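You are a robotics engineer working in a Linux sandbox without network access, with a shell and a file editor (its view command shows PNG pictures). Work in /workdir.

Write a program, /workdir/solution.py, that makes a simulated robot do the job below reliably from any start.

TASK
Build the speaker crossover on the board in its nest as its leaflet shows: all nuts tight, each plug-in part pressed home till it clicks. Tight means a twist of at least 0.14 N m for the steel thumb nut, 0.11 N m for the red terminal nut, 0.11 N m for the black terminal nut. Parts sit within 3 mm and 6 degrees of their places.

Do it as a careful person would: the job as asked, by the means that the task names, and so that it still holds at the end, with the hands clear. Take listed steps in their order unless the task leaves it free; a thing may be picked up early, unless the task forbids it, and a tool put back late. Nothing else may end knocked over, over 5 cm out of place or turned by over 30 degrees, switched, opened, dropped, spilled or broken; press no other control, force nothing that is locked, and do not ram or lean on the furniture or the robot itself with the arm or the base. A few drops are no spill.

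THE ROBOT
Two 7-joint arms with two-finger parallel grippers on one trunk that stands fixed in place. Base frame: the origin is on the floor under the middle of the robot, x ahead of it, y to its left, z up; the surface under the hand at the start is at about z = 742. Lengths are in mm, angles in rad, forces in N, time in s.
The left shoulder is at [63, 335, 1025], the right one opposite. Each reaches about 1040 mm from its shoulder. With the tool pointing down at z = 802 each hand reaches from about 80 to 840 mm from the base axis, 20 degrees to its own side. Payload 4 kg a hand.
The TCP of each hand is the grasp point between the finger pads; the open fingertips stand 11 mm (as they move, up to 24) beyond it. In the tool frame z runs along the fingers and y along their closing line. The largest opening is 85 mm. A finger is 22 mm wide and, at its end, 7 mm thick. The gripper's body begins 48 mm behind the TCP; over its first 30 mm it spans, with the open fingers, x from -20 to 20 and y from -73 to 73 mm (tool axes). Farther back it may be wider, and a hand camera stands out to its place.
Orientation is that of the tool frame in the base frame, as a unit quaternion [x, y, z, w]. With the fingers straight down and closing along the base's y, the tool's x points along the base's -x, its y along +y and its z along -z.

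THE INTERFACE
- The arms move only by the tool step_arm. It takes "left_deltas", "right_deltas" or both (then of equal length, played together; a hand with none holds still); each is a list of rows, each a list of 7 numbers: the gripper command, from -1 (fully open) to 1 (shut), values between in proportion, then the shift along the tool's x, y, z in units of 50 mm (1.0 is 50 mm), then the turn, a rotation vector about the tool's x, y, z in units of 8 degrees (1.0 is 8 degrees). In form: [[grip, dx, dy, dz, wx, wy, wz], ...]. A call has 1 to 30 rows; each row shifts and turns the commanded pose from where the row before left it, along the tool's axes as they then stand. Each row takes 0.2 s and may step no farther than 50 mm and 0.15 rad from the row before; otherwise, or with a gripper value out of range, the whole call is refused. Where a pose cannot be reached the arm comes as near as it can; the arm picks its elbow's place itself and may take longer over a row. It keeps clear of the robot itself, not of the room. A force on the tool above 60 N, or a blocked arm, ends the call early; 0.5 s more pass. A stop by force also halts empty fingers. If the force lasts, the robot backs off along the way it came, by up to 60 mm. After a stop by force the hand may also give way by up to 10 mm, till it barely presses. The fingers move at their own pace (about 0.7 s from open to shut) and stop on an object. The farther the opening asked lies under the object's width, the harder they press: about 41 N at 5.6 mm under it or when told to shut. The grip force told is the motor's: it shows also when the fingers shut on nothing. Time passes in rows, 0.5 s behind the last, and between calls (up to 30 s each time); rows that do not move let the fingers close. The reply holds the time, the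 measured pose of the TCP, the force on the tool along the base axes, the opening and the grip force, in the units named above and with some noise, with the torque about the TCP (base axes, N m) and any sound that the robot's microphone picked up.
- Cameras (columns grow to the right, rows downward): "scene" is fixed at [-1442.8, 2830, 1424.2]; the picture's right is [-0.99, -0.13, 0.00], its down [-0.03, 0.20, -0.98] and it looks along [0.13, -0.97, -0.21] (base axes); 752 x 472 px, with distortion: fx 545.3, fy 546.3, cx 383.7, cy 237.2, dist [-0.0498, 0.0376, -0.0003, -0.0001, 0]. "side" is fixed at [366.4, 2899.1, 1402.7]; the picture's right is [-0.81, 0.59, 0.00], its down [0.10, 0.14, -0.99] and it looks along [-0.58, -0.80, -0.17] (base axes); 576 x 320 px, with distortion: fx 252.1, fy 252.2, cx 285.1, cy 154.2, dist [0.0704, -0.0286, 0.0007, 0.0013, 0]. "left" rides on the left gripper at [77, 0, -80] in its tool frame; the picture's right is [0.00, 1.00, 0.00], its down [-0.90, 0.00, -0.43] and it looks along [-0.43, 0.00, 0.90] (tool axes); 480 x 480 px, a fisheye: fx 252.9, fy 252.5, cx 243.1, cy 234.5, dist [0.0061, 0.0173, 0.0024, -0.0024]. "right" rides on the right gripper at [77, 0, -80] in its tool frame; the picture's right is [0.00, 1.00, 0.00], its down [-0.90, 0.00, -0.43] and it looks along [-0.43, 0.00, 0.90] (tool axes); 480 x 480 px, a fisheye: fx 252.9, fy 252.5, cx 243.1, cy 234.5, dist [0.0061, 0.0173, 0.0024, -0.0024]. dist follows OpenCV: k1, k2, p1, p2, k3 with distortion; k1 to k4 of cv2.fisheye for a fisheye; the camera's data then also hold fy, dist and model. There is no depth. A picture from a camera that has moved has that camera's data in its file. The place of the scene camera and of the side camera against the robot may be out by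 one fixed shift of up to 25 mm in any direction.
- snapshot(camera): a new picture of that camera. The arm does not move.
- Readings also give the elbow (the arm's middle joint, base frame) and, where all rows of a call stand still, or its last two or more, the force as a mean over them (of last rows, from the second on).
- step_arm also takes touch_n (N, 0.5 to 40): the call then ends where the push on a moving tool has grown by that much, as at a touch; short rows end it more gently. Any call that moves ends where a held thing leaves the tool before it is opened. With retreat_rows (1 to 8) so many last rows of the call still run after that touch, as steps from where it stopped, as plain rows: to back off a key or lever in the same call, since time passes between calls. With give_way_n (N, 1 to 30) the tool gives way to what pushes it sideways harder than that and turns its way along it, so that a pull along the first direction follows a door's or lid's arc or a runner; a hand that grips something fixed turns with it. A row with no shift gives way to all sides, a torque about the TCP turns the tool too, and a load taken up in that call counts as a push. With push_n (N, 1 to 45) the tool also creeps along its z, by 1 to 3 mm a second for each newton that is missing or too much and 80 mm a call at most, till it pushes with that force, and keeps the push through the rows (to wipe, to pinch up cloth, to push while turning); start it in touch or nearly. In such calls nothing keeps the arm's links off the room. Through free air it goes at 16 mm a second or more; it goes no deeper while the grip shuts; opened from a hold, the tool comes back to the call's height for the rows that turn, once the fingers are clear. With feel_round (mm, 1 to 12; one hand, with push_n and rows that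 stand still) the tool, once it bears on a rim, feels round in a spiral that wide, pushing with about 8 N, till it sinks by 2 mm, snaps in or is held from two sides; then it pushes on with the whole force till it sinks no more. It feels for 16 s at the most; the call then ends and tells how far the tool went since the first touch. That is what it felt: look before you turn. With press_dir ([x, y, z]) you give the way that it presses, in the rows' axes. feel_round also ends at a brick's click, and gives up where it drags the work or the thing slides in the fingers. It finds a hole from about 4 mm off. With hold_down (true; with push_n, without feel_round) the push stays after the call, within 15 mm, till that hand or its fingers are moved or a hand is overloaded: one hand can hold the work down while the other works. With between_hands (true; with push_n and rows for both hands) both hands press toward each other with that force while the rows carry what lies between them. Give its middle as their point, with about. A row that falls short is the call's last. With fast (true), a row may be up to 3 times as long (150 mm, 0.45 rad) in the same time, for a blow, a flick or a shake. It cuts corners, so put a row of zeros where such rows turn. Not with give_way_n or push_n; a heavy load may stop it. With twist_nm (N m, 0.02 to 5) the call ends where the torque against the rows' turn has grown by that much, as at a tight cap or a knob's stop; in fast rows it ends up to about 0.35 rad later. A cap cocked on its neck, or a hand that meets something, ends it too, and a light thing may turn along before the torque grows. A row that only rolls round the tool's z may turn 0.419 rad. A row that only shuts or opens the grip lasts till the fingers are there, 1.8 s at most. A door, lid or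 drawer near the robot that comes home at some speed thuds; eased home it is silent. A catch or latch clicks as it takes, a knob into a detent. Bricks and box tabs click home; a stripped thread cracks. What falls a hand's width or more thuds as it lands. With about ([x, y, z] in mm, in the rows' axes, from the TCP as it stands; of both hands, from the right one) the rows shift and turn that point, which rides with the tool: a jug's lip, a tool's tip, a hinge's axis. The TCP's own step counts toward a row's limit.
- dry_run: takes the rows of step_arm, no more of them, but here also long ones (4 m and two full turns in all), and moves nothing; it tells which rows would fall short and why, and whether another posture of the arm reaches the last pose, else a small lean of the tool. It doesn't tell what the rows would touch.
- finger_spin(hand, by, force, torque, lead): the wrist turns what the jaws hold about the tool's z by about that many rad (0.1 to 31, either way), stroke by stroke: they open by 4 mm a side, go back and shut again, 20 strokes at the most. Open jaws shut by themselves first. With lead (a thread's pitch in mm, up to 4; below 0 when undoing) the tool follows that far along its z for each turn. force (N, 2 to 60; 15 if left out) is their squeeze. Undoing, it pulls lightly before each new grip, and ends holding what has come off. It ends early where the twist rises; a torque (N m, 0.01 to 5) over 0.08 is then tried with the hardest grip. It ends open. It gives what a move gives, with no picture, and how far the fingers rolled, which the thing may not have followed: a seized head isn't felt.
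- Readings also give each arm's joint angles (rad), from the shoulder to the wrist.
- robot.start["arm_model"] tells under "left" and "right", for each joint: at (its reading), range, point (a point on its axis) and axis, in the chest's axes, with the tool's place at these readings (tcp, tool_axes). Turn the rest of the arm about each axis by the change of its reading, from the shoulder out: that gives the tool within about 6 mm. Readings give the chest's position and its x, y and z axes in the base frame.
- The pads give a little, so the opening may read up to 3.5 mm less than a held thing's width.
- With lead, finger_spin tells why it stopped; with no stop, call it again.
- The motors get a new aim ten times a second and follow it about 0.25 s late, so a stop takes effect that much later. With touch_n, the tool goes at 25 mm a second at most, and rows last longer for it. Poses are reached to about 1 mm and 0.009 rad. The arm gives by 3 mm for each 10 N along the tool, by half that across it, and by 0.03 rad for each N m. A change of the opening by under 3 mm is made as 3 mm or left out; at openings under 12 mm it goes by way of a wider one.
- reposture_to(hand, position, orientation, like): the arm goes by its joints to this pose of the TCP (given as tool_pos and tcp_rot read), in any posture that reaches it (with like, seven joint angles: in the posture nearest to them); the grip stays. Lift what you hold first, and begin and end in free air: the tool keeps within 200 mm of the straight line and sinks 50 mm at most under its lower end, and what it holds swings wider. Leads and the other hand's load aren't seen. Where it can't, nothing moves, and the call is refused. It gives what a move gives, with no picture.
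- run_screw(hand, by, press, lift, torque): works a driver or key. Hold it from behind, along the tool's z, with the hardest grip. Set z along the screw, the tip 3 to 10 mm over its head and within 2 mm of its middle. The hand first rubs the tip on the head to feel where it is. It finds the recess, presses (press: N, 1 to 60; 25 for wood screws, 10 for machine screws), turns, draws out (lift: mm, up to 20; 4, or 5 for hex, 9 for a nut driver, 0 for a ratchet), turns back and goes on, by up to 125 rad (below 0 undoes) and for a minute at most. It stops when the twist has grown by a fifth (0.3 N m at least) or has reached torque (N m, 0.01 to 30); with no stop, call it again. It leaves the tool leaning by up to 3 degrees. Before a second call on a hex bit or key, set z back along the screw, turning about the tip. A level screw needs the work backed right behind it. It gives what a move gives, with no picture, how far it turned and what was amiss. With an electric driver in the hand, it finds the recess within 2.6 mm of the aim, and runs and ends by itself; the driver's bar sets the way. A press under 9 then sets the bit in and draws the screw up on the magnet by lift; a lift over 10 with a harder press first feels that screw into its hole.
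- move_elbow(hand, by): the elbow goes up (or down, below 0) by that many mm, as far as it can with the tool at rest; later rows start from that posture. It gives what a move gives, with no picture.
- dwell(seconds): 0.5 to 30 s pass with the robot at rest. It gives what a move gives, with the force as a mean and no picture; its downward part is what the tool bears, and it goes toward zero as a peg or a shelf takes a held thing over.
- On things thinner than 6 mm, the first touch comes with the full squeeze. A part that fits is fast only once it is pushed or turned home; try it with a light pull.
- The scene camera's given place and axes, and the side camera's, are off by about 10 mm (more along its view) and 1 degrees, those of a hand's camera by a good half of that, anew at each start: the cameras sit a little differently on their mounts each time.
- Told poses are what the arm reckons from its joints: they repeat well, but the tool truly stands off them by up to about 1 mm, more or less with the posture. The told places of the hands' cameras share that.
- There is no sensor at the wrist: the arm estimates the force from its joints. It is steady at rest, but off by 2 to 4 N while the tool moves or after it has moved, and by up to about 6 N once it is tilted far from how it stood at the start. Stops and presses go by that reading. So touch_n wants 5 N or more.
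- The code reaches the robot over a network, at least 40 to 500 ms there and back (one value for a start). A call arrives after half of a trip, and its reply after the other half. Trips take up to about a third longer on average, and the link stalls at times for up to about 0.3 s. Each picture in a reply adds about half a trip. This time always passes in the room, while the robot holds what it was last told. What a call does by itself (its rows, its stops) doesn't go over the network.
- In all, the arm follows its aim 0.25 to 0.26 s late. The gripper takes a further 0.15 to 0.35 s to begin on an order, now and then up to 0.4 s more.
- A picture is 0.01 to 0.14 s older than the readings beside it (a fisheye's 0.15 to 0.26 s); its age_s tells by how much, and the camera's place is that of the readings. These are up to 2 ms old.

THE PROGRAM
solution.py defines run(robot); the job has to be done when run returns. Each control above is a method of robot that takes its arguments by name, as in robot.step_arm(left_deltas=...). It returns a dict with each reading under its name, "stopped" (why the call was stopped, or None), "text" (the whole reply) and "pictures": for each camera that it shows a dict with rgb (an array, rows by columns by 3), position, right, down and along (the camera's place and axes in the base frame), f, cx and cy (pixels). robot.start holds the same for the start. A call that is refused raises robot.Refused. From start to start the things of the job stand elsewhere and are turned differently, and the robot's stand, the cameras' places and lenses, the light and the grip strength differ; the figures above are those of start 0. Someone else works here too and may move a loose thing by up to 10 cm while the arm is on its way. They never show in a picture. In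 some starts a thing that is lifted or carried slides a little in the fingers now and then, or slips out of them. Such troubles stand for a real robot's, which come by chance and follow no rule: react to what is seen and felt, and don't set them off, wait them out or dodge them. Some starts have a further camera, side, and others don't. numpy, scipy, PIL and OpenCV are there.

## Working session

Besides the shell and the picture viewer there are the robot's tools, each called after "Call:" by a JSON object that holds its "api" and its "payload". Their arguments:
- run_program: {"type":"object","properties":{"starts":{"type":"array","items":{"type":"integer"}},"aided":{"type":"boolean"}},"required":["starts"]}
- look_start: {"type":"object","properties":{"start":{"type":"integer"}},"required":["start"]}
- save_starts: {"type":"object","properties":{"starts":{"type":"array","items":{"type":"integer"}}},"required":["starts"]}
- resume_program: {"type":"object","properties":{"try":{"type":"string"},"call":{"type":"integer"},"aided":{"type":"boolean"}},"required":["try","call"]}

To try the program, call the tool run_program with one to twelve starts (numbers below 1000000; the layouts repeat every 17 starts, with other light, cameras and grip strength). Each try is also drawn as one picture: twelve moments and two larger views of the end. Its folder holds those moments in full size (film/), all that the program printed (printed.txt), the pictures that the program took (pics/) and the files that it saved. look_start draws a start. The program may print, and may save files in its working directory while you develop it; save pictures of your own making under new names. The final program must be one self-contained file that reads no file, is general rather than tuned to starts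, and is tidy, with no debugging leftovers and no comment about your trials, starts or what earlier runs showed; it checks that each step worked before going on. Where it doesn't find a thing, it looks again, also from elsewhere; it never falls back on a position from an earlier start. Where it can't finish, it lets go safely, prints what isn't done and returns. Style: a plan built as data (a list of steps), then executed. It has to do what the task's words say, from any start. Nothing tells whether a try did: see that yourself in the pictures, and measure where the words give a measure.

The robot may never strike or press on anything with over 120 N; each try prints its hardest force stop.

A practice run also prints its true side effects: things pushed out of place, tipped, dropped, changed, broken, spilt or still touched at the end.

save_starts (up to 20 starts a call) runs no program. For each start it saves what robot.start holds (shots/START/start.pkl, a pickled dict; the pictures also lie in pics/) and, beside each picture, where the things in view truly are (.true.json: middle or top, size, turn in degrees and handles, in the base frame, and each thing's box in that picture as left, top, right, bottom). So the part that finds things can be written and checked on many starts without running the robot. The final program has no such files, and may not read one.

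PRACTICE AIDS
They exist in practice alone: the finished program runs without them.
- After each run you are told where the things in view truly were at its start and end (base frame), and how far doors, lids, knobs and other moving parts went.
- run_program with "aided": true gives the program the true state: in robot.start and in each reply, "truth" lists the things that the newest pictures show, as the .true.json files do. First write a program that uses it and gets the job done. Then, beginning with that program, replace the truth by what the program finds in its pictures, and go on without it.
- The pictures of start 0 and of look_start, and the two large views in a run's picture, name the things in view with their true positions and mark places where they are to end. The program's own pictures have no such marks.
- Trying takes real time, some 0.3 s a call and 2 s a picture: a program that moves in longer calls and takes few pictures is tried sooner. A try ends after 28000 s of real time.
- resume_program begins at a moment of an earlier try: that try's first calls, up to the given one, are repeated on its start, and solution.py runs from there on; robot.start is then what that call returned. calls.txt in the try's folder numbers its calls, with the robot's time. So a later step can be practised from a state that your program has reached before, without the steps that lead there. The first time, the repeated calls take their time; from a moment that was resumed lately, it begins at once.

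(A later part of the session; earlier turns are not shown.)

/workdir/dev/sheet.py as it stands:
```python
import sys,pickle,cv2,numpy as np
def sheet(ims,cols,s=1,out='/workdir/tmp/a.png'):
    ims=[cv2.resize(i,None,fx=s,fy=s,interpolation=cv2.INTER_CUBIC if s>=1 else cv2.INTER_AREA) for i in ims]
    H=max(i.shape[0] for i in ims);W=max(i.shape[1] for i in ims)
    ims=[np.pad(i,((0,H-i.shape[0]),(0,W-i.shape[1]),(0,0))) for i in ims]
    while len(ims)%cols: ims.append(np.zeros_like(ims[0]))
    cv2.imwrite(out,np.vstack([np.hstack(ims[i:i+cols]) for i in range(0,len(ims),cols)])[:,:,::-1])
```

View /workdir/tmp/a.png

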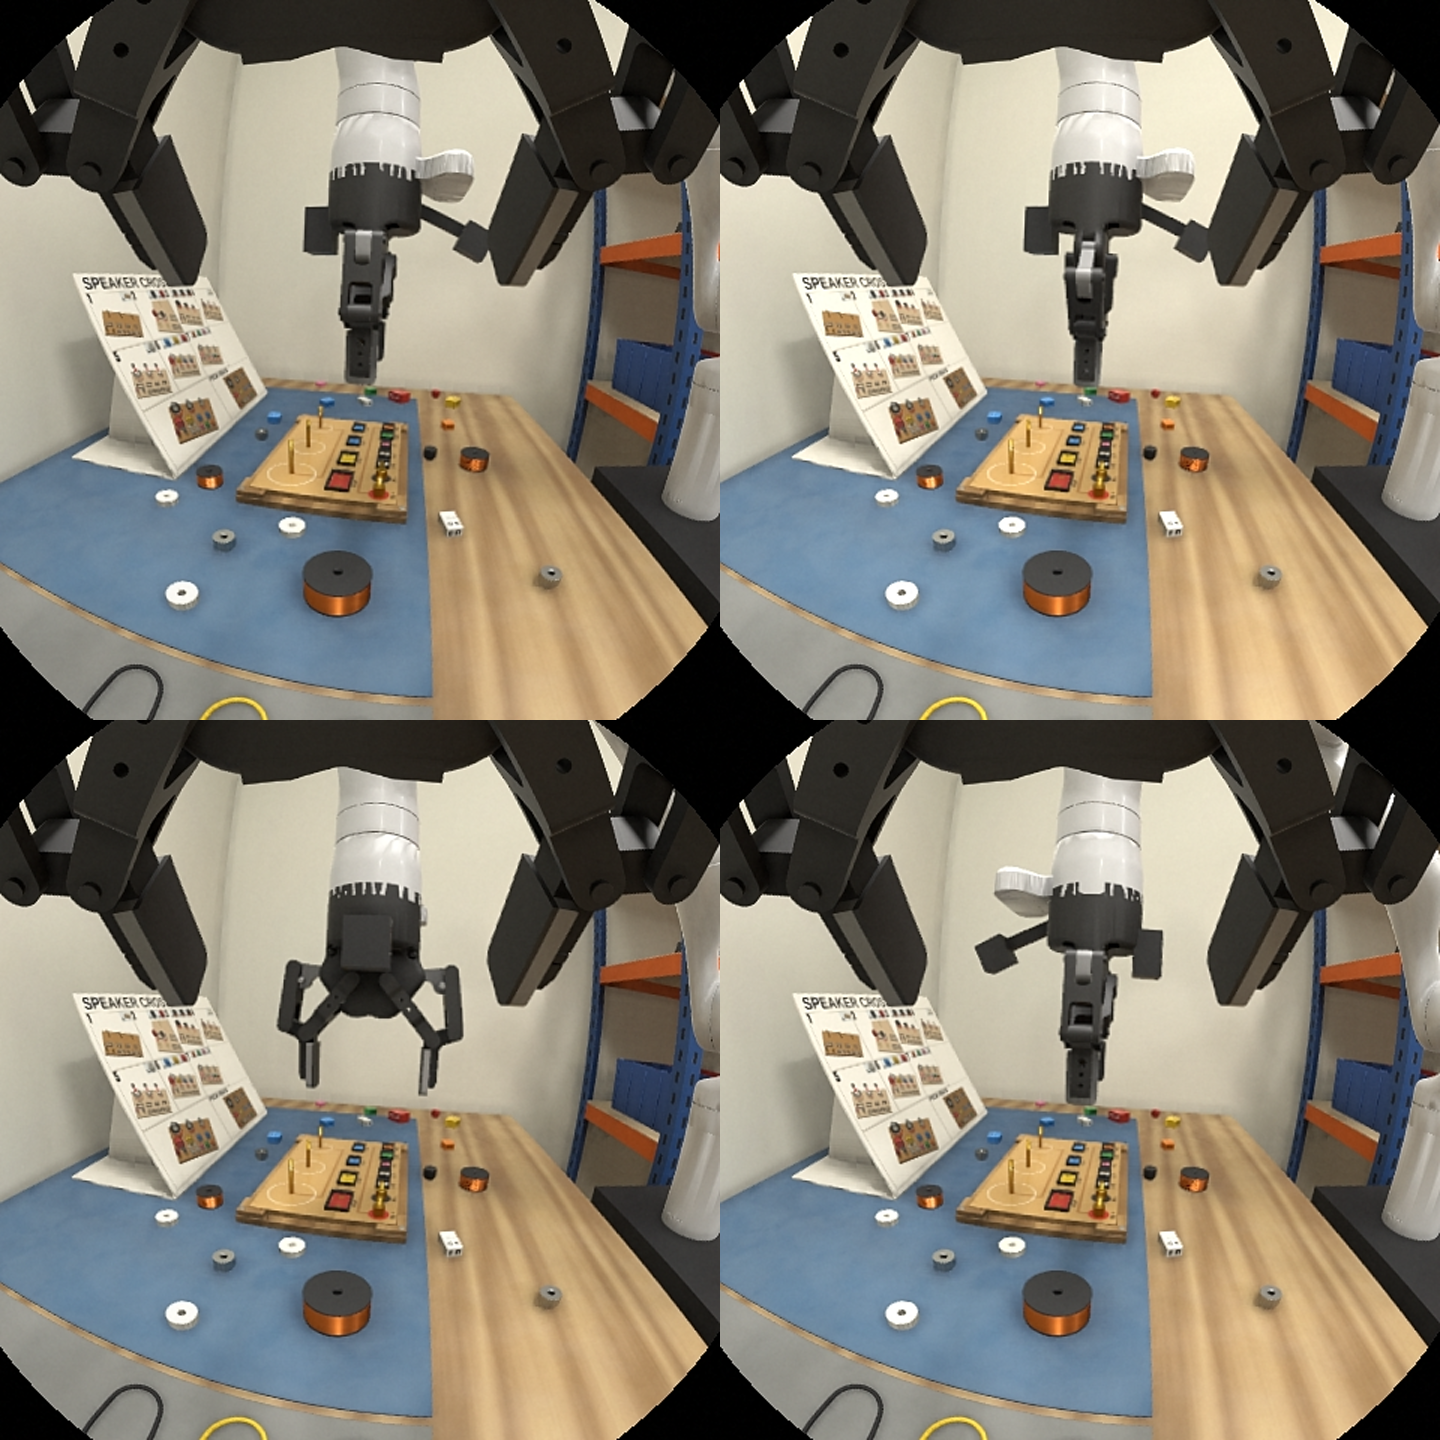

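```bash
cd /workdir; cat > dev/cam.py <<'EOF'
import numpy as np, cv2, json
class Cam:
    def __init__(s,pic,dt=None,dR=None,intr=None):
        s.rgb=pic['rgb']; s.R=np.array([pic['right'],pic['down'],pic['along']],float).T; s.p=np.array(pic['position'],float)
        u,_,vt=np.linalg.svd(s.R); s.R=u@vt
        if dt is not None: s.p=s.p+s.R@dt; s.R=s.R@dR
        s.f=np.array([pic['f'],pic['fy']]); s.c=np.array([pic['cx'],pic['cy']]); s.k=np.array(pic['dist'])
        if intr is not None: s.f=s.f+intr[:2]; s.c=s.c+intr[2:4]; s.k=s.k+np.r_[intr[4:],np.zeros(8-len(intr))]
    def proj(s,P):
        q=(np.asarray(P,float)-s.p)@s.R; r=np.hypot(q[...,0],q[...,1])+1e-12
        t=np.arctan2(r,q[...,2]); t2=t*t; k=s.k
        d=t*(1+t2*(k[0]+t2*(k[1]+t2*(k[2]+t2*k[3]))))
        return q[...,:2]*(d/r)[...,None]*s.f+s.c
    def ray(s,uv):
        m=(np.asarray(uv,float)-s.c)/s.f; d=np.linalg.norm(m,axis=-1)+1e-12; t=d.copy(); k=s.k
        for _ in range(6):
            t2=t*t; t=d/(1+t2*(k[0]+t2*(k[1]+t2*(k[2]+t2*k[3]))))
        return np.concatenate([m*(np.sin(t)/d)[...,None],np.cos(t)[...,None]],-1)@s.R.T
    def hit(s,uv,z):
        d=s.ray(uv); return s.p+d*((z-s.p[2])/d[...,2])[...,None]
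    def top(s,x0,x1,y0,y1,z,res,T=None):
        "image: up = +x, left = +y"
        X,Y=np.meshgrid(np.arange(x1,x0,-res),np.arange(y1,y0,-res),indexing='ij')
        P=np.stack([X,Y,np.full_like(X,z,dtype=float)],-1)
        if T is not None: P=P@T[0].T+T[1]
        uv=s.proj(P).astype(np.float32)
        return cv2.remap(s.rgb,uv[...,0],uv[...,1],cv2.INTER_CUBIC)
def loadpic(path):
    p=json.load(open(path[:-4]+'.json')); p['rgb']=cv2.imread(path)[:,:,::-1].copy(); return p
EOF
python3 -c "
import sys;sys.path.insert(0,'dev')
from sheet import *; from cam import *
ims=[]
for i in [0,1,2,3,5,6,7,9,10,11,12,15]:
    c=Cam(loadpic(f'shots/{i}/pics/000_right.png')); im=c.top(100,1000,-1000,100,741,2.).copy()
    for x in range(100,1001,100): cv2.line(im,(0,(1000-x)//2),(10,(1000-x)//2),(255,0,0))
    for y in (-900,-450,0): cv2.line(im,((100-y)//2,0),((100-y)//2,450),(255,0,0))
    cv2.circle(im,((100+335)//2,(1000-63)//2),730//2,(0,255,0))
    cv2.putText(im,str(i),(20,430),0,1,(255,255,255),2); ims.append(im)
sheet(ims,3,1)
"
```

```text
(no output)
```

View /workdir/tmp/a.png

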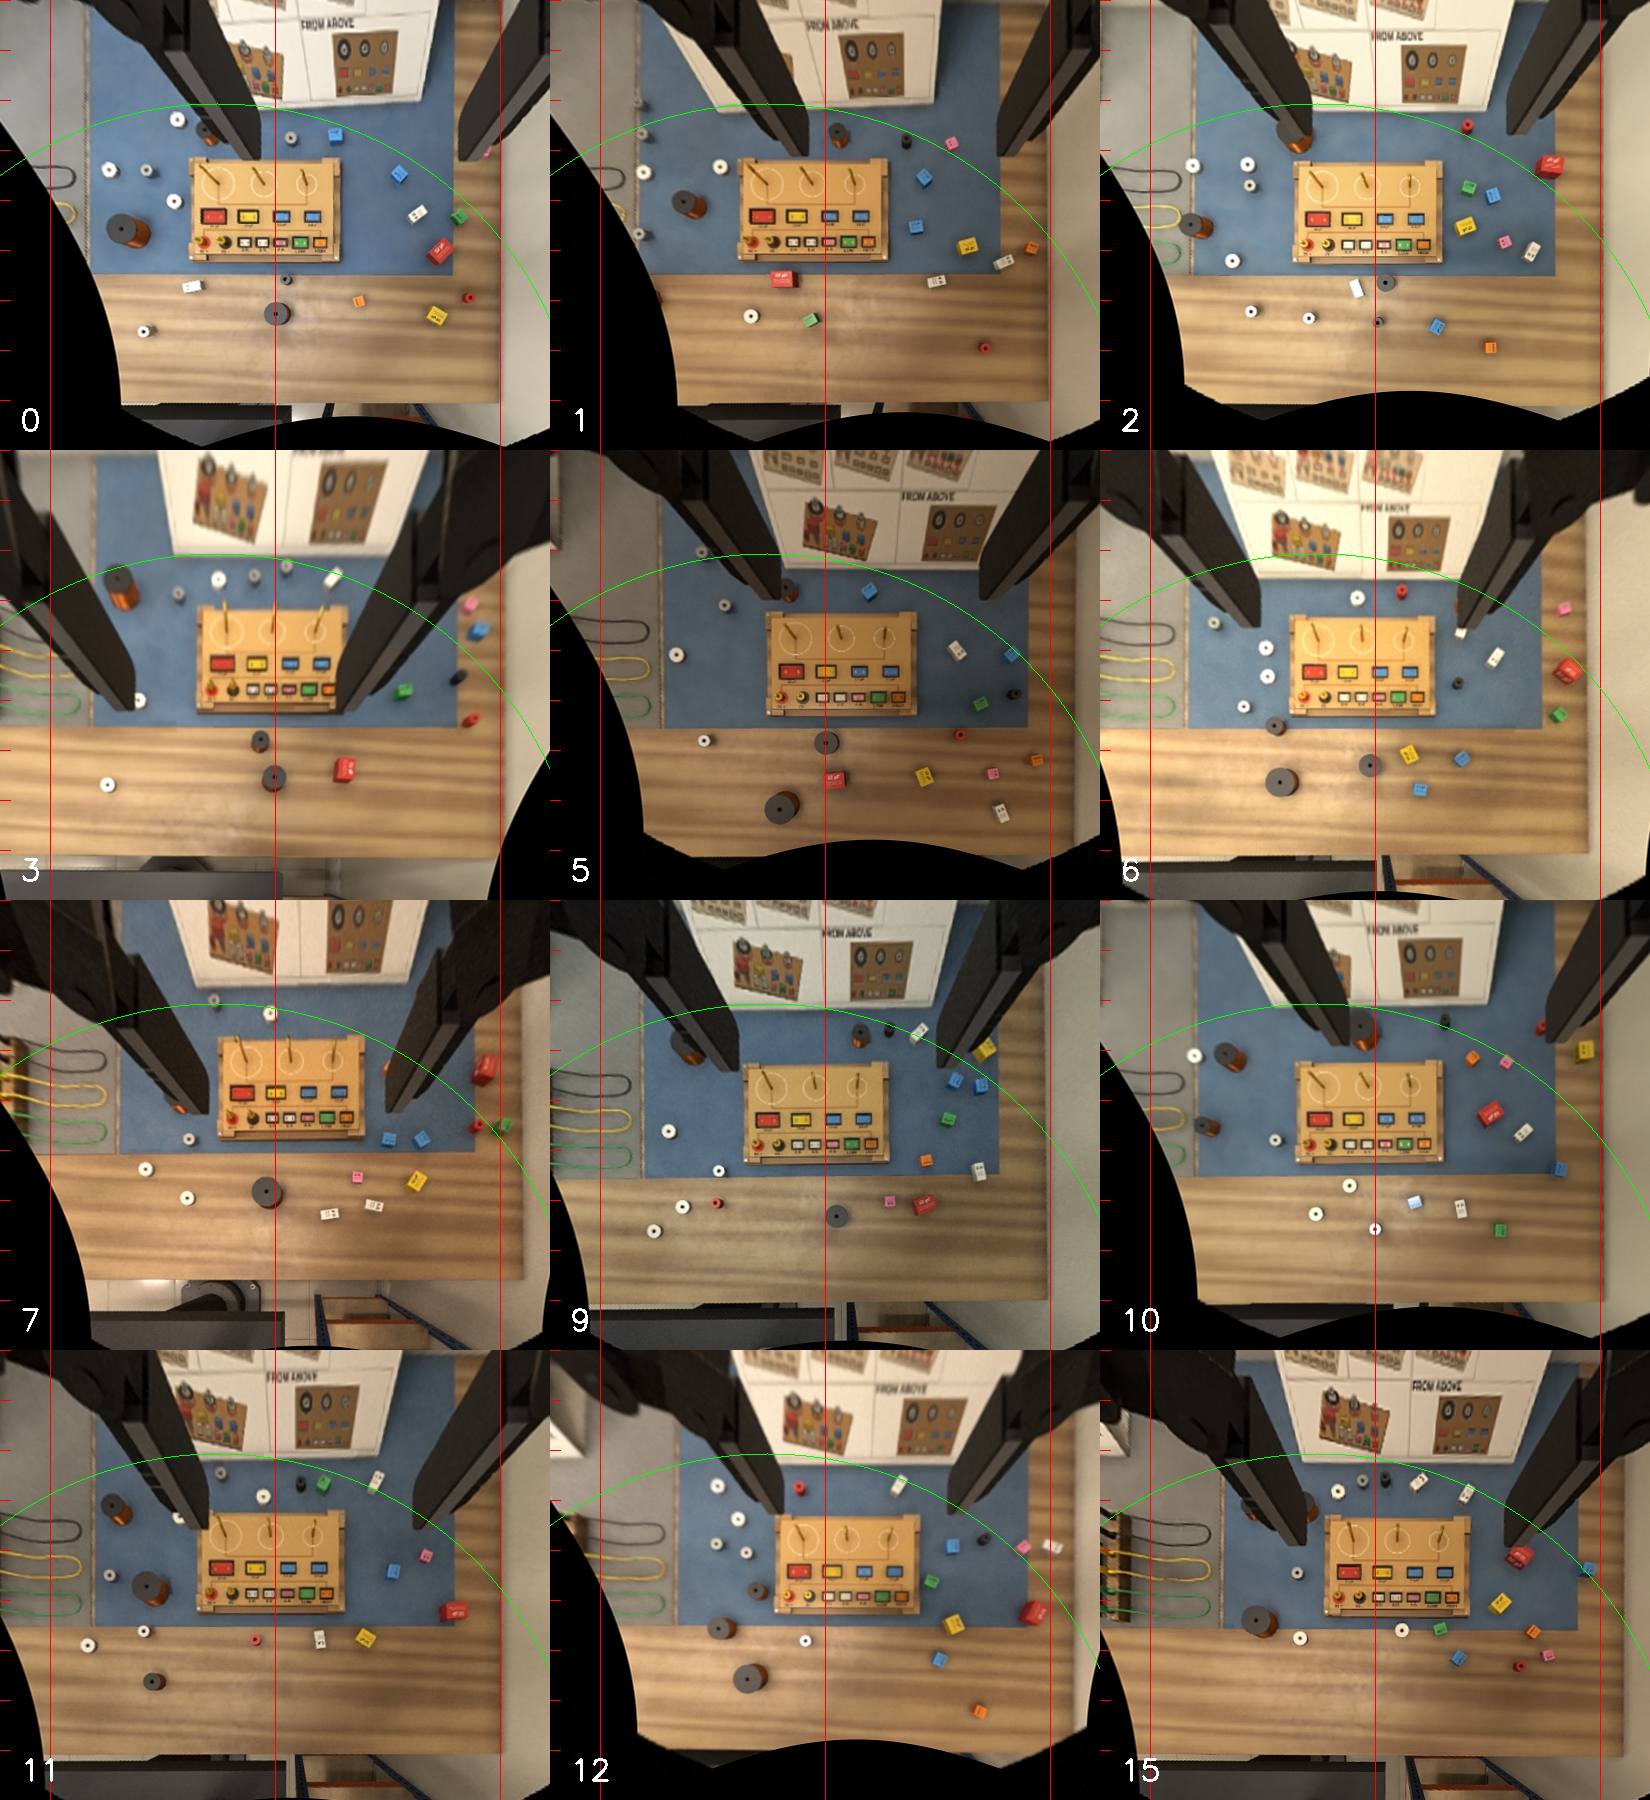

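```bash
cd /workdir; python3 -c "
import sys;sys.path.insert(0,'dev')
from sheet import *; from cam import *
L=[l for l in pickle.load(open('runs/004_start0/log.pkl','rb')) if l['tag']=='board']
from scipy.optimize import least_squares
from scipy.spatial.transform import Rotation as Rot
# plane height by photometric agreement
def g(c,z): 
    im=c.top(500,660,-560,-310,z,1.).astype(np.float32); return im/ (cv2.GaussianBlur(im,(0,0),12)+20)
a,b=Cam(L[6]['pic']),Cam(L[0]['pic'])
c,d=Cam(L[9]['pic']),Cam(L[10]['pic'])
for z in range(748,770,2): print(z,np.abs(g(a,z)-g(b,z)).mean(),np.abs(g(c,z)-g(d,z)).mean(),np.abs(g(a,z)-g(c,z)).mean())
sheet([Cam(L[i]['pic']).top(470,690,-590,-270,758,0.4) for i in (1,4,7,10)],2,1)
"
```

```text
748 0.07683465 0.09478452 0.14253077
750 0.07213662 0.093206696 0.14255632
752 0.06874637 0.09127009 0.14201829
754 0.068175316 0.08889217 0.14096811
756 0.070958026 0.08609424 0.13931888
758 0.07605068 0.082844235 0.13745908
760 0.08183073 0.07963274 0.13497812
762 0.08827112 0.077000245 0.13217963
764 0.09496877 0.07616249 0.12894781
766 0.10234396 0.07683824 0.12511717
768 0.10992451 0.0789903 0.12114335
```

View /workdir/tmp/a.png

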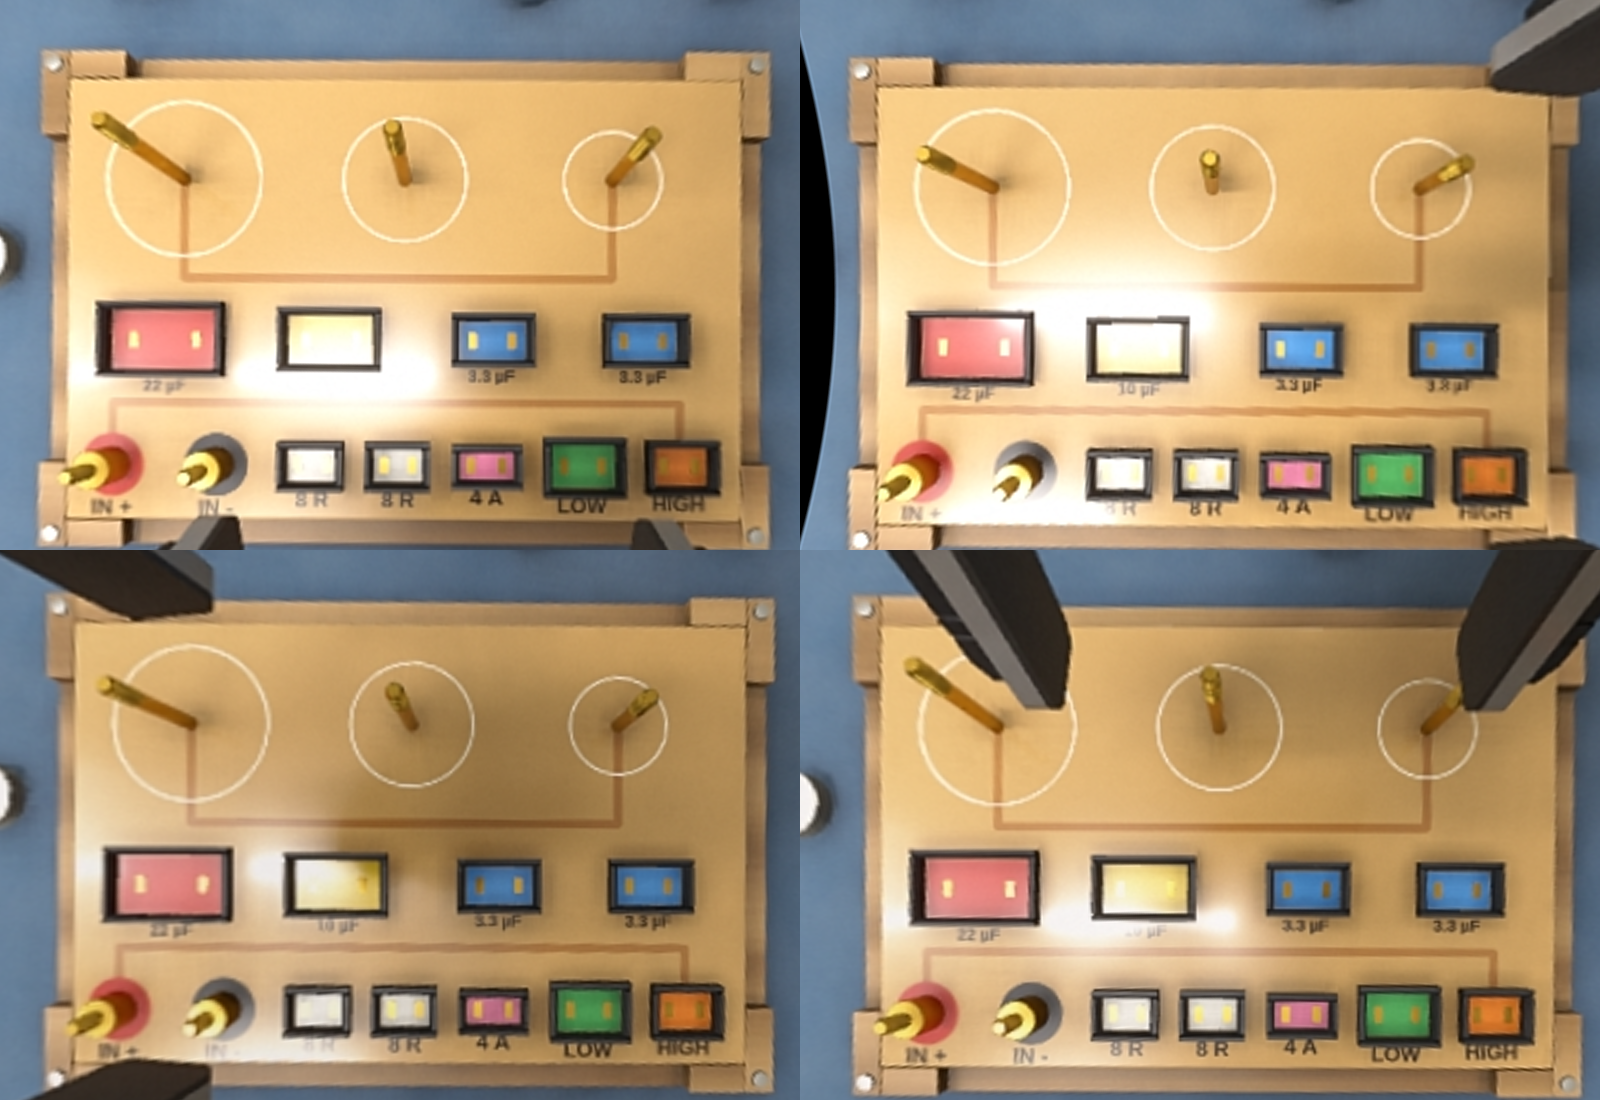

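```bash
cd /workdir; cat >> dev/cam.py <<'EOF'
def zoom(c,P,half=30,n=400,up=(0,0,1)):
    "pinhole view aimed at P, spanning +-half mm"
    P=np.array(P,float); a=P-c.p; a/=np.linalg.norm(a); r=np.cross(a,up); r/=np.linalg.norm(r); d=np.cross(a,r)
    g=np.linspace(-half,half,n); Q=P+g[None,:,None]*r+g[:,None,None]*d
    uv=c.proj(Q).astype(np.float32); return cv2.remap(c.rgb,uv[...,0],uv[...,1],cv2.INTER_CUBIC)
EOF
python3 -c "
import sys;sys.path.insert(0,'dev')
from sheet import *; from cam import *
A=pickle.load(open('runs/004_start0/log.pkl','rb'))
L=[l for l in A if l['tag']=='board']; Pp=[l for l in A if l['tag']=='part']
c=Cam(loadpic('runs/003_start0/pics/021_right.png')); d=Cam(loadpic('runs/003_start0/pics/023_right.png'))
ims=[zoom(c,(553,-500,760),45),zoom(c,(502,-520,760),45),zoom(d,(502,-340,770),45),zoom(Cam(L[11]['pic']),(616,-346,780),45),
zoom(Cam(Pp[0]['pic']),(370,-763,750)),zoom(Cam(Pp[1]['pic']),(395,-620,750)),zoom(Cam(Pp[2]['pic']),(492,-769,750)),zoom(Cam(Pp[2]['pic']),(565,-815,750)),
zoom(Cam(Pp[4]['pic']),(565,-726,750)),zoom(Cam(Pp[5]['pic']),(690,-865,750)),zoom(Cam(Pp[6]['pic']),(641,-690,750)),zoom(Cam(Pp[0]['pic']),(405,-826,750))]
sheet(ims,4,1)
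"
```

```text
(no output)
```

View /workdir/tmp/a.png

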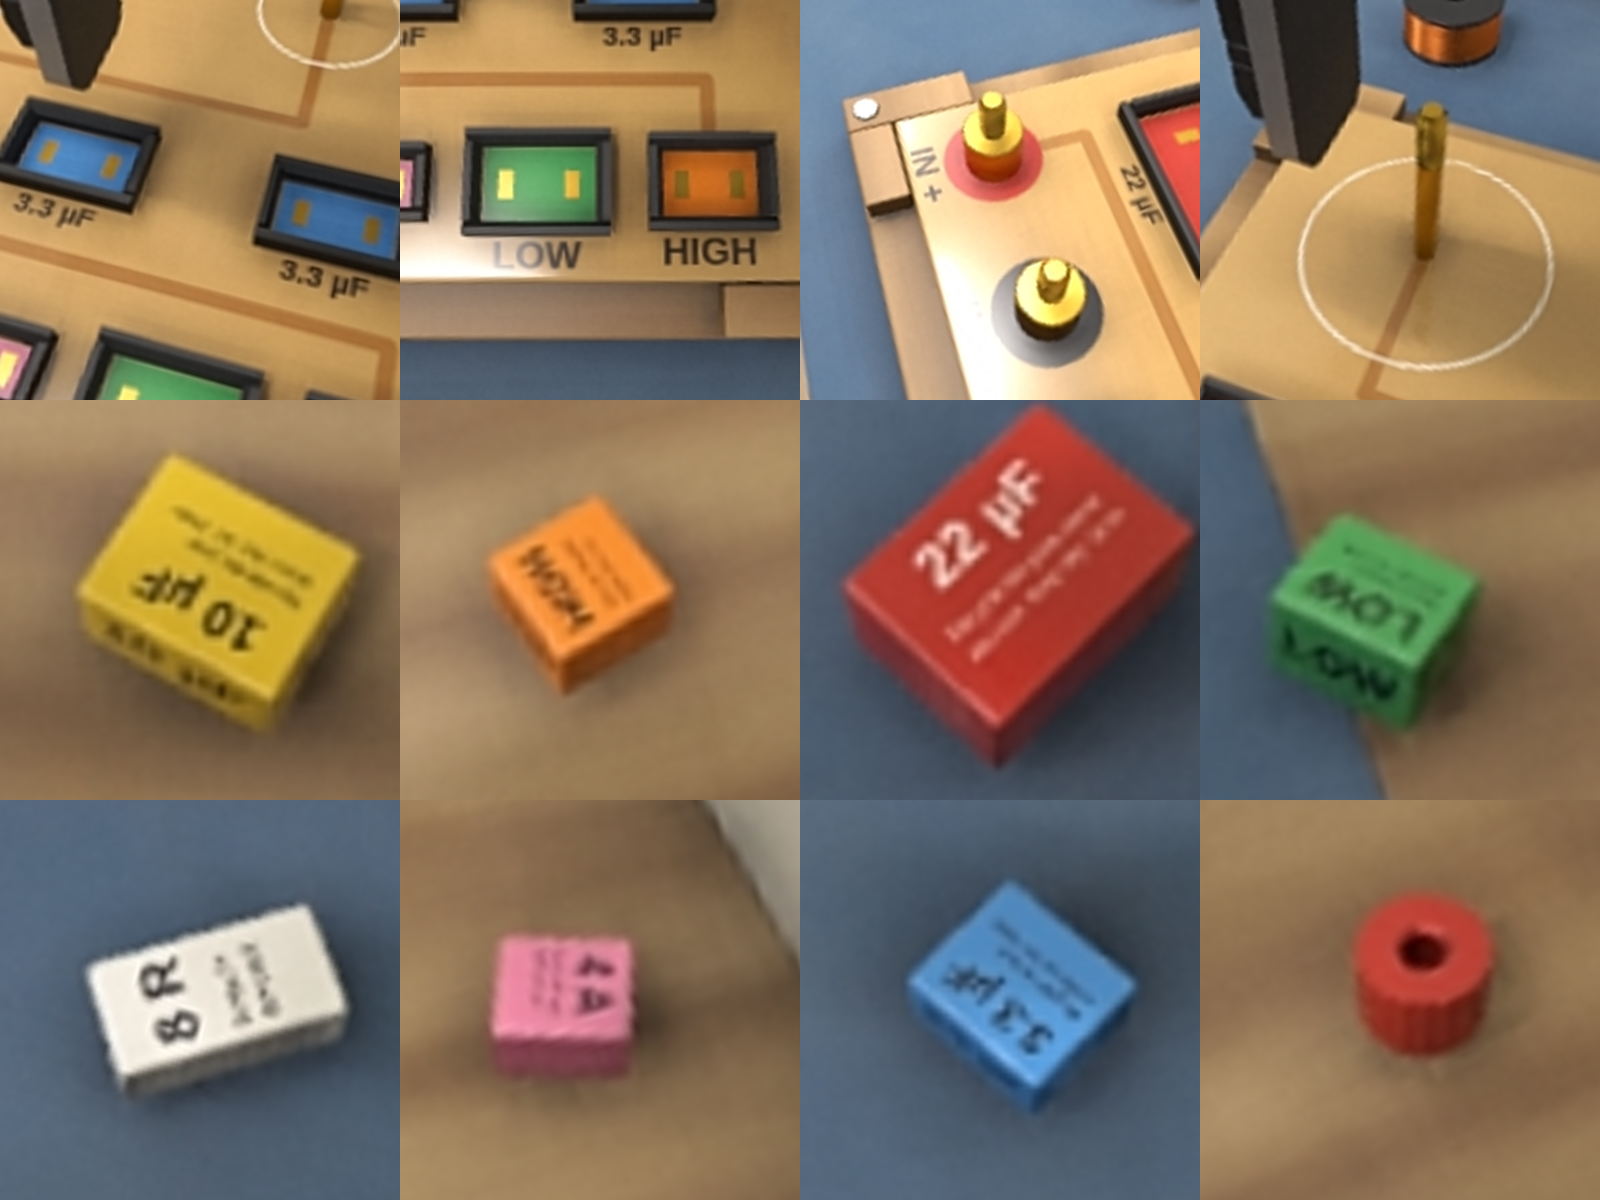

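```bash
cd /workdir; cat > dev/ba.py <<'EOF'
import sys;sys.path.insert(0,'/workdir/dev')
from sheet import *; from cam import *
from scipy.optimize import least_squares
from scipy.spatial.transform import Rotation as Rot
from scipy.ndimage import map_coordinates, gaussian_filter1d
np.set_printoptions(precision=2,suppress=True,linewidth=170)
A=pickle.load(open('/workdir/runs/004_start0/log.pkl','rb'))
L=[l for l in A if l['tag']=='board']
G=dict(stud=np.array([[48.4,88.6,31],[48.4,.4,25],[48.4,-82.8,20]]),
 sock=np.array([[-16,96.8,22,40],[-16,30.4,18,32],[-16,-34.4,14,25],[-16,-95.2,14,25],[-66,37.6,12,18],[-66,3.6,12,18],[-66,-32,10,20],[-66,-70.8,16,24],[-66,-109,14,22]],float),
 w=np.array([3.3,3.3,6.,0.3,0.3,3.,0.]), # out top, out bottom, h, in bottom, in top, h_in, floor
 tr=np.array([8.8,-41.]),he=np.zeros(6),B=np.array([570,-432.4,758,0.]),intr=np.zeros(6),V=np.zeros((len(L),6)))
keys=list(G)
def pack(G,ks): return np.concatenate([G[k].ravel() for k in ks])
def unpack(x,G,ks):
    G=dict(G);i=0
    for k in ks: n=G[k].size; G[k]=x[i:i+n].reshape(G[k].shape); i+=n
    return G
def cam(G,i):
    c=Cam(L[i]['pic'],G['he'][:3],Rot.from_rotvec(G['he'][3:]/100).as_matrix(),G['intr']*[1,1,1,1,.01,.01])
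    c.p=c.p+G['V'][i,:3]; c.R=Rot.from_rotvec(G['V'][i,3:]/100).as_matrix()@c.R
    Rb=Rot.from_euler('z',G['B'][3]/100).as_matrix(); c.p=(c.p-G['B'][:3])@Rb; c.R=Rb.T@c.R
    return c
def model(G,eye):
    P=[];N=[];K=[]
    a=np.linspace(0,2*np.pi,40,endpoint=False)+.05; n=np.stack([np.cos(a),np.sin(a),0*a],1)
    for x,y,r in G['stud']: P.append([x,y,0]+r*n);N.append(n);K+=[0]*len(a)
    w=G['w']
    for j,(x,y,sx,sy) in enumerate(G['sock']):
        for n in ((1,0,0),(-1,0,0),(0,1,0),(0,-1,0)):
            n=np.array(n,float); t=np.array([n[1],n[0],0]); h=abs(n@[sx,sy,0])/2; l=abs(t@[sx,sy,0])/2
            s=np.linspace(-.6,.6,5)[:,None]*l*t+[x,y,0]; e=(eye-S0[j])@n
            P.append(s+n*(h+w[1]) if e>H0[j,int(abs(n[1]))]+3 else s+n*(h+w[0])+[0,0,w[2]]);N.append(np.tile(n,(5,1)));K+=[1]*5
            P.append(s+n*(h+w[3])+[0,0,w[6]] if e<H0[j,int(abs(n[1]))] else s+n*(h+w[4])+[0,0,w[5]]);N.append(np.tile(-n,(5,1)));K+=[2]*5
    for x,y0,y1 in ((G['tr'][0],-78,84),(G['tr'][1],-104,110)):
        P.append(np.linspace([x,y0,0],[x,y1,0],30));N.append(np.tile([1.,0,0],(30,1)));K+=[3]*30
    return np.vstack(P),np.vstack(N),np.array(K)
S0=np.c_[G['sock'][:,:2],np.zeros(9)];H0=G['sock'][:,2:]/2
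eyes=[cam(G,i).p for i in range(len(L))]
def measure(G,i,reach):
    c=cam(G,i);P,N,K=model(G,eyes[i]);uv=c.proj(P);t=c.proj(P+.1*np.cross(N,[0,0,1]))-uv;n=np.stack([t[:,1],-t[:,0]],1);n/=np.linalg.norm(n,axis=1)[:,None]
    dn=((c.proj(P+.1*N)-uv)*n).sum(1)*10; n*=np.sign(dn)[:,None]; dn=abs(dn)
    s=np.arange(-reach-8,reach+8.01,.25); q=uv[:,None]+s[None,:,None]*n[:,None]; tt=np.stack([n[:,1],-n[:,0]],1)[:,None]
    im=c.rgb.astype(np.float32)
    pr=np.mean([cv2.remap(im,*(np.moveaxis(q+k*tt,-1,0).astype(np.float32)),cv2.INTER_CUBIC) for k in(-1,0,1)],0)
    v=pr.max(2); R=gaussian_filter1d(v,3,axis=1,order=1)*4
    R[K==0]=-gaussian_filter1d(pr[K==0,:,2],4,axis=1,order=2)*16*2
    R[K==3]=gaussian_filter1d(pr[K==3,:,1],8,axis=1,order=2)*64*4
    R[:,abs(s)>reach]=0; j=np.clip(R.argmax(1),1,len(s)-2);k=np.arange(len(j));a,b,d=R[k,j-1],R[k,j],R[k,j+1]
    off=s[j]+.25*.5*(a-d)/np.minimum(a-2*b+d,-1e-6); ok=(b>12)&(abs(s[j])<reach-.3)&(np.linalg.norm(uv-240,axis=1)<255)&(uv>6).all(1)&(uv<474).all(1)
    ok&=~((uv[:,1]>285)&((abs(uv[:,0]-243)>75)|(uv[:,1]>410)))
    return uv+off[:,None]*n,n,ok,K
def res(G,M): return [(((cam(G,i).proj(model(G,eyes[i])[0])-m)*n).sum(1))[ok] for i,(m,n,ok,K) in enumerate(M)]
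def fit(G,ks,reach,vs=.5):
    M=[measure(G,i,reach) for i in range(len(L))]
    def f(x):
        H=unpack(x,G,ks); return np.concatenate(res(H,M)+[(H['V']/np.array([vs,vs,vs,vs/5,vs/5,vs/5])).ravel()*.5,(H['sock'][:4,2:]-[[22,40],[18,32],[14,25],[14,25]]).ravel()*5,(H['stud'][1,:2]-[48,0])*10,[(H['stud'][0,0]-H['stud'][2,0])*10,H['w'][6]*10]])
    r=least_squares(f,pack(G,ks),loss='soft_l1',f_scale=.3,max_nfev=8); G=unpack(r.x,G,ks); e=np.concatenate(res(G,M))
    print(ks,reach,len(e),'mad',np.median(abs(e)),'he',G['he'],'B',G['B'],'intr',G['intr'],flush=True); return G,M
if __name__=='__main__':
    G['stud'][1,:2]=48,0
    for reach in (8,6,4): G,M=fit(G,['he','B'],reach)
    for reach in (3,2.5): G,M=fit(G,['he','B','stud','sock','w','tr'],reach)
    G,M=fit(G,['he','B','stud','sock','w','tr','V'],2)
    for k in ('stud','sock','w','tr','V'): print(k,G[k])
    pickle.dump(G,open('/workdir/tmp/G.pkl','wb'))
    G,M=fit(G,['he','B','stud','sock','w','tr','V','intr'],2)
    for k in ('stud','w'): print(k,G[k])
    e=np.concatenate(res(G,M));K=np.concatenate([m[3][m[2]] for m in M])
    for k in range(4): print(k,(K==k).sum(),np.median(e[K==k]),np.median(abs(e[K==k])))
EOF
time python3 dev/ba.py
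```

```text
['he', 'B'] 8 6419 mad 0.9359973207686371 he [ 1.67  0.61  0.38  0.7   0.47 -0.5 ] B [ 569.51 -434.56  759.19    0.22] intr [0. 0. 0. 0. 0. 0.]
['he', 'B'] 6 6738 mad 0.901324029059146 he [ 2.79  0.17  0.71  0.52  0.07 -0.44] B [ 569.5  -435.15  759.13    0.13] intr [0. 0. 0. 0. 0. 0.]
['he', 'B'] 4 6419 mad 0.8329189306967959 he [ 3.18  0.37  0.63  0.59 -0.09 -0.46] B [ 569.52 -435.2   759.18    0.13] intr [0. 0. 0. 0. 0. 0.]
['he', 'B', 'stud', 'sock', 'w', 'tr'] 3 6010 mad 0.15777026769969257 he [ 3.01 -0.19  5.13  0.43 -0.06 -0.42] B [ 569.26 -434.73  760.5     0.01] intr [0. 0. 0. 0. 0. 0.]
['he', 'B', 'stud', 'sock', 'w', 'tr'] 2.5 6819 mad 0.15175896354163076 he [ 2.99 -0.11  4.84  0.45 -0.06 -0.41] B [ 568.86 -435.22  760.56   -0.02] intr [0. 0. 0. 0. 0. 0.]
['he', 'B', 'stud', 'sock', 'w', 'tr', 'V'] 2 6819 mad 0.10343101843921812 he [ 3.19 -0.1   4.39  0.41 -0.17 -0.33] B [ 564.61 -434.18  760.66   -0.11] intr [0. 0. 0. 0. 0. 0.]
stud [[ 51.32  84.26  29.65]
 [ 51.39  -0.95  23.73]
 [ 51.28 -81.03  18.66]]
sock [[ -10.65   91.26   22.05   40.08]
 [ -10.68   27.19   18.     32.03]
 [ -10.7   -34.9    13.91   24.97]
 [ -10.7   -92.91   13.95   25.01]
 [ -58.69   34.21   12.03   18.01]
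 [ -58.67    1.21   11.99   17.9 ]
 [ -58.71  -32.83    9.97   19.94]
 [ -58.73  -69.86   15.99   24.01]
 [ -58.73 -106.9    14.02   20.07]]
w [ 3.32  3.42  4.79  0.44  0.38  3.   -0.  ]
tr [ 13.19 -34.86]
V [[-0.3  -0.11  0.01 -0.03 -0.01 -0.05]
 [-0.28 -0.06 -0.15 -0.01 -0.05 -0.02]
 [-0.04  0.18 -0.1  -0.05 -0.03 -0.09]
 [ 0.48  0.02 -0.28 -0.02  0.2   0.05]
 [-0.17 -0.07  0.06  0.03 -0.02  0.03]
 [ 0.32  0.11 -0.43 -0.05  0.05  0.07]
 [ 0.03 -0.17  0.23 -0.01 -0.02 -0.03]
 [ 0.1   0.03  0.41 -0.06 -0.01  0.01]
 [-0.01  0.22 -0.28 -0.07 -0.01  0.06]
 [-0.04  0.14  0.36 -0.02  0.03 -0.02]
 [-0.1  -0.01  0.2  -0.05  0.03 -0.03]
 [ 0.17 -0.08 -0.05  0.03 -0.    0.02]
 [-0.07 -0.17  0.17 -0.04 -0.   -0.03]
 [ 0.05 -0.08 -0.13 -0.04 -0.09  0.04]]
['he', 'B', 'stud', 'sock', 'w', 'tr', 'V', 'intr'] 2 6819 mad 0.09559012271823132 he [ 3.14 -0.06  4.69  0.36 -0.15 -0.34] B [ 567.81 -434.02  760.78   -0.1 ] intr [ 0.33  0.25 -0.03  0.19 -0.09  0.03]
stud [[ 47.93  83.81  29.56]
 [ 48.    -1.11  23.65]
 [ 47.9  -80.92  18.59]]
w [3.27 3.36 4.8  0.4  0.34 3.02 0.01]
0 1467 0.0024141322933105866 0.05370299760316007
1 2263 0.007745158221240524 0.15501008970913677
2 2302 0.00353710591982473 0.10310374817091864
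3 787 -0.004673361870407022 0.07362370030273108
real	0m31.856s
user	0m35.527s
sys	0m0.276s
```

```bash
cd /workdir; cat > tmp/v.py <<'EOF'
import sys;sys.path.insert(0,'/workdir/dev')
from ba import *
G=pickle.load(open('/workdir/tmp/G.pkl','rb'))
off=np.array([-0.68,-0.9,0])
def C(i): c=cam(G,i); c.p=c.p-off; return c
def vert(c,x,y,z0,z1,half=12,k=8):
    d=np.array([x,y])-c.p[:2]; d/=np.linalg.norm(d); r=np.array([d[1],-d[0],0])
    g=np.arange(-half,half,1/k); z=np.arange(z1,z0,-1/k); Q=np.array([x,y,0])+g[None,:,None]*r+z[:,None,None]*np.array([0,0,1.])
    uv=c.proj(Q).astype(np.float32); im=cv2.remap(c.rgb,uv[...,0],uv[...,1],cv2.INTER_CUBIC)
    for zz in range(0,z1,5):
        cv2.line(im,(0,int((z1-zz)*k)),(30,int((z1-zz)*k)),(255,0,0)); cv2.putText(im,str(zz),(32,int((z1-zz)*k)+4),0,.4,(0,0,0))
    cv2.line(im,(half*k,0),(half*k,im.shape[0]),(0,0,255)); return im
ims=[vert(C(11),52,85,-8,58),vert(C(11),52,0,-8,58),vert(C(12),52,-80,-8,58),vert(C(2),-58,110,-8,58),vert(C(2),-58,72,-8,58),vert(C(8),-58,110,-8,58),vert(C(8),-58,72,-8,58),vert(C(5),-58,72,-8,58)]
a=np.hstack(ims)
im=C(6).top(-115,115,-160,160,0,.25).copy()
for x in range(-110,111,10): cv2.line(im,(0,int((115-x)*4)),(25,int((115-x)*4)),(255,0,0)); cv2.putText(im,str(x),(27,int((115-x)*4)+4),0,.4,(0,0,0))
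for y in range(-150,151,10): cv2.line(im,(int((160-y)*4),0),(int((160-y)*4),25),(255,0,0)); cv2.putText(im,str(y),(int((160-y)*4)-12,38),0,.35,(0,0,0))
for y in (110,72): cv2.circle(im,(int((160-y)*4),int((115+58)*4)),44,(0,255,0))
W=max(a.shape[1],im.shape[1]); cv2.imwrite('/workdir/tmp/a.png',np.vstack([np.pad(i,((0,0),(0,W-i.shape[1]),(0,0))) for i in (a,im)])[:,:,::-1])
# hand outline
ims=[]
for k,ax in ((0,0),(1,0),(2,1)):
    l=A[k]; c=Cam(l['pic']); p=np.array(l['read']['right_tool_pos']); R=Rot.from_quat(l['read']['right_tcp_rot']).as_matrix()
    g=np.arange(-110,110,.5); z=np.arange(-230,40,.5); Q=p+g[None,:,None]*R[:,ax]+z[:,None,None]*R[:,2]
    uv=c.proj(Q).astype(np.float32); im=cv2.remap(c.rgb,uv[...,0],uv[...,1],cv2.INTER_CUBIC); im=(255*(im/255)**.6).astype(np.uint8)
    for v in range(-220,41,20): cv2.line(im,(0,(v+230)*2),(440,(v+230)*2),(0,160,255) if v else (255,0,0)); cv2.putText(im,str(v),(2,(v+230)*2),0,.4,(255,0,0))
    for v in range(-100,101,20): cv2.line(im,((v+110)*2,0),((v+110)*2,540),(0,160,255) if v else (255,0,0)); cv2.putText(im,str(v),((v+110)*2,10),0,.35,(255,0,0))
    ims.append(im)
sheet(ims,3,1,'/workdir/tmp/b.png')
EOF
python3 tmp/v.py
```

```text
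(no output)
```

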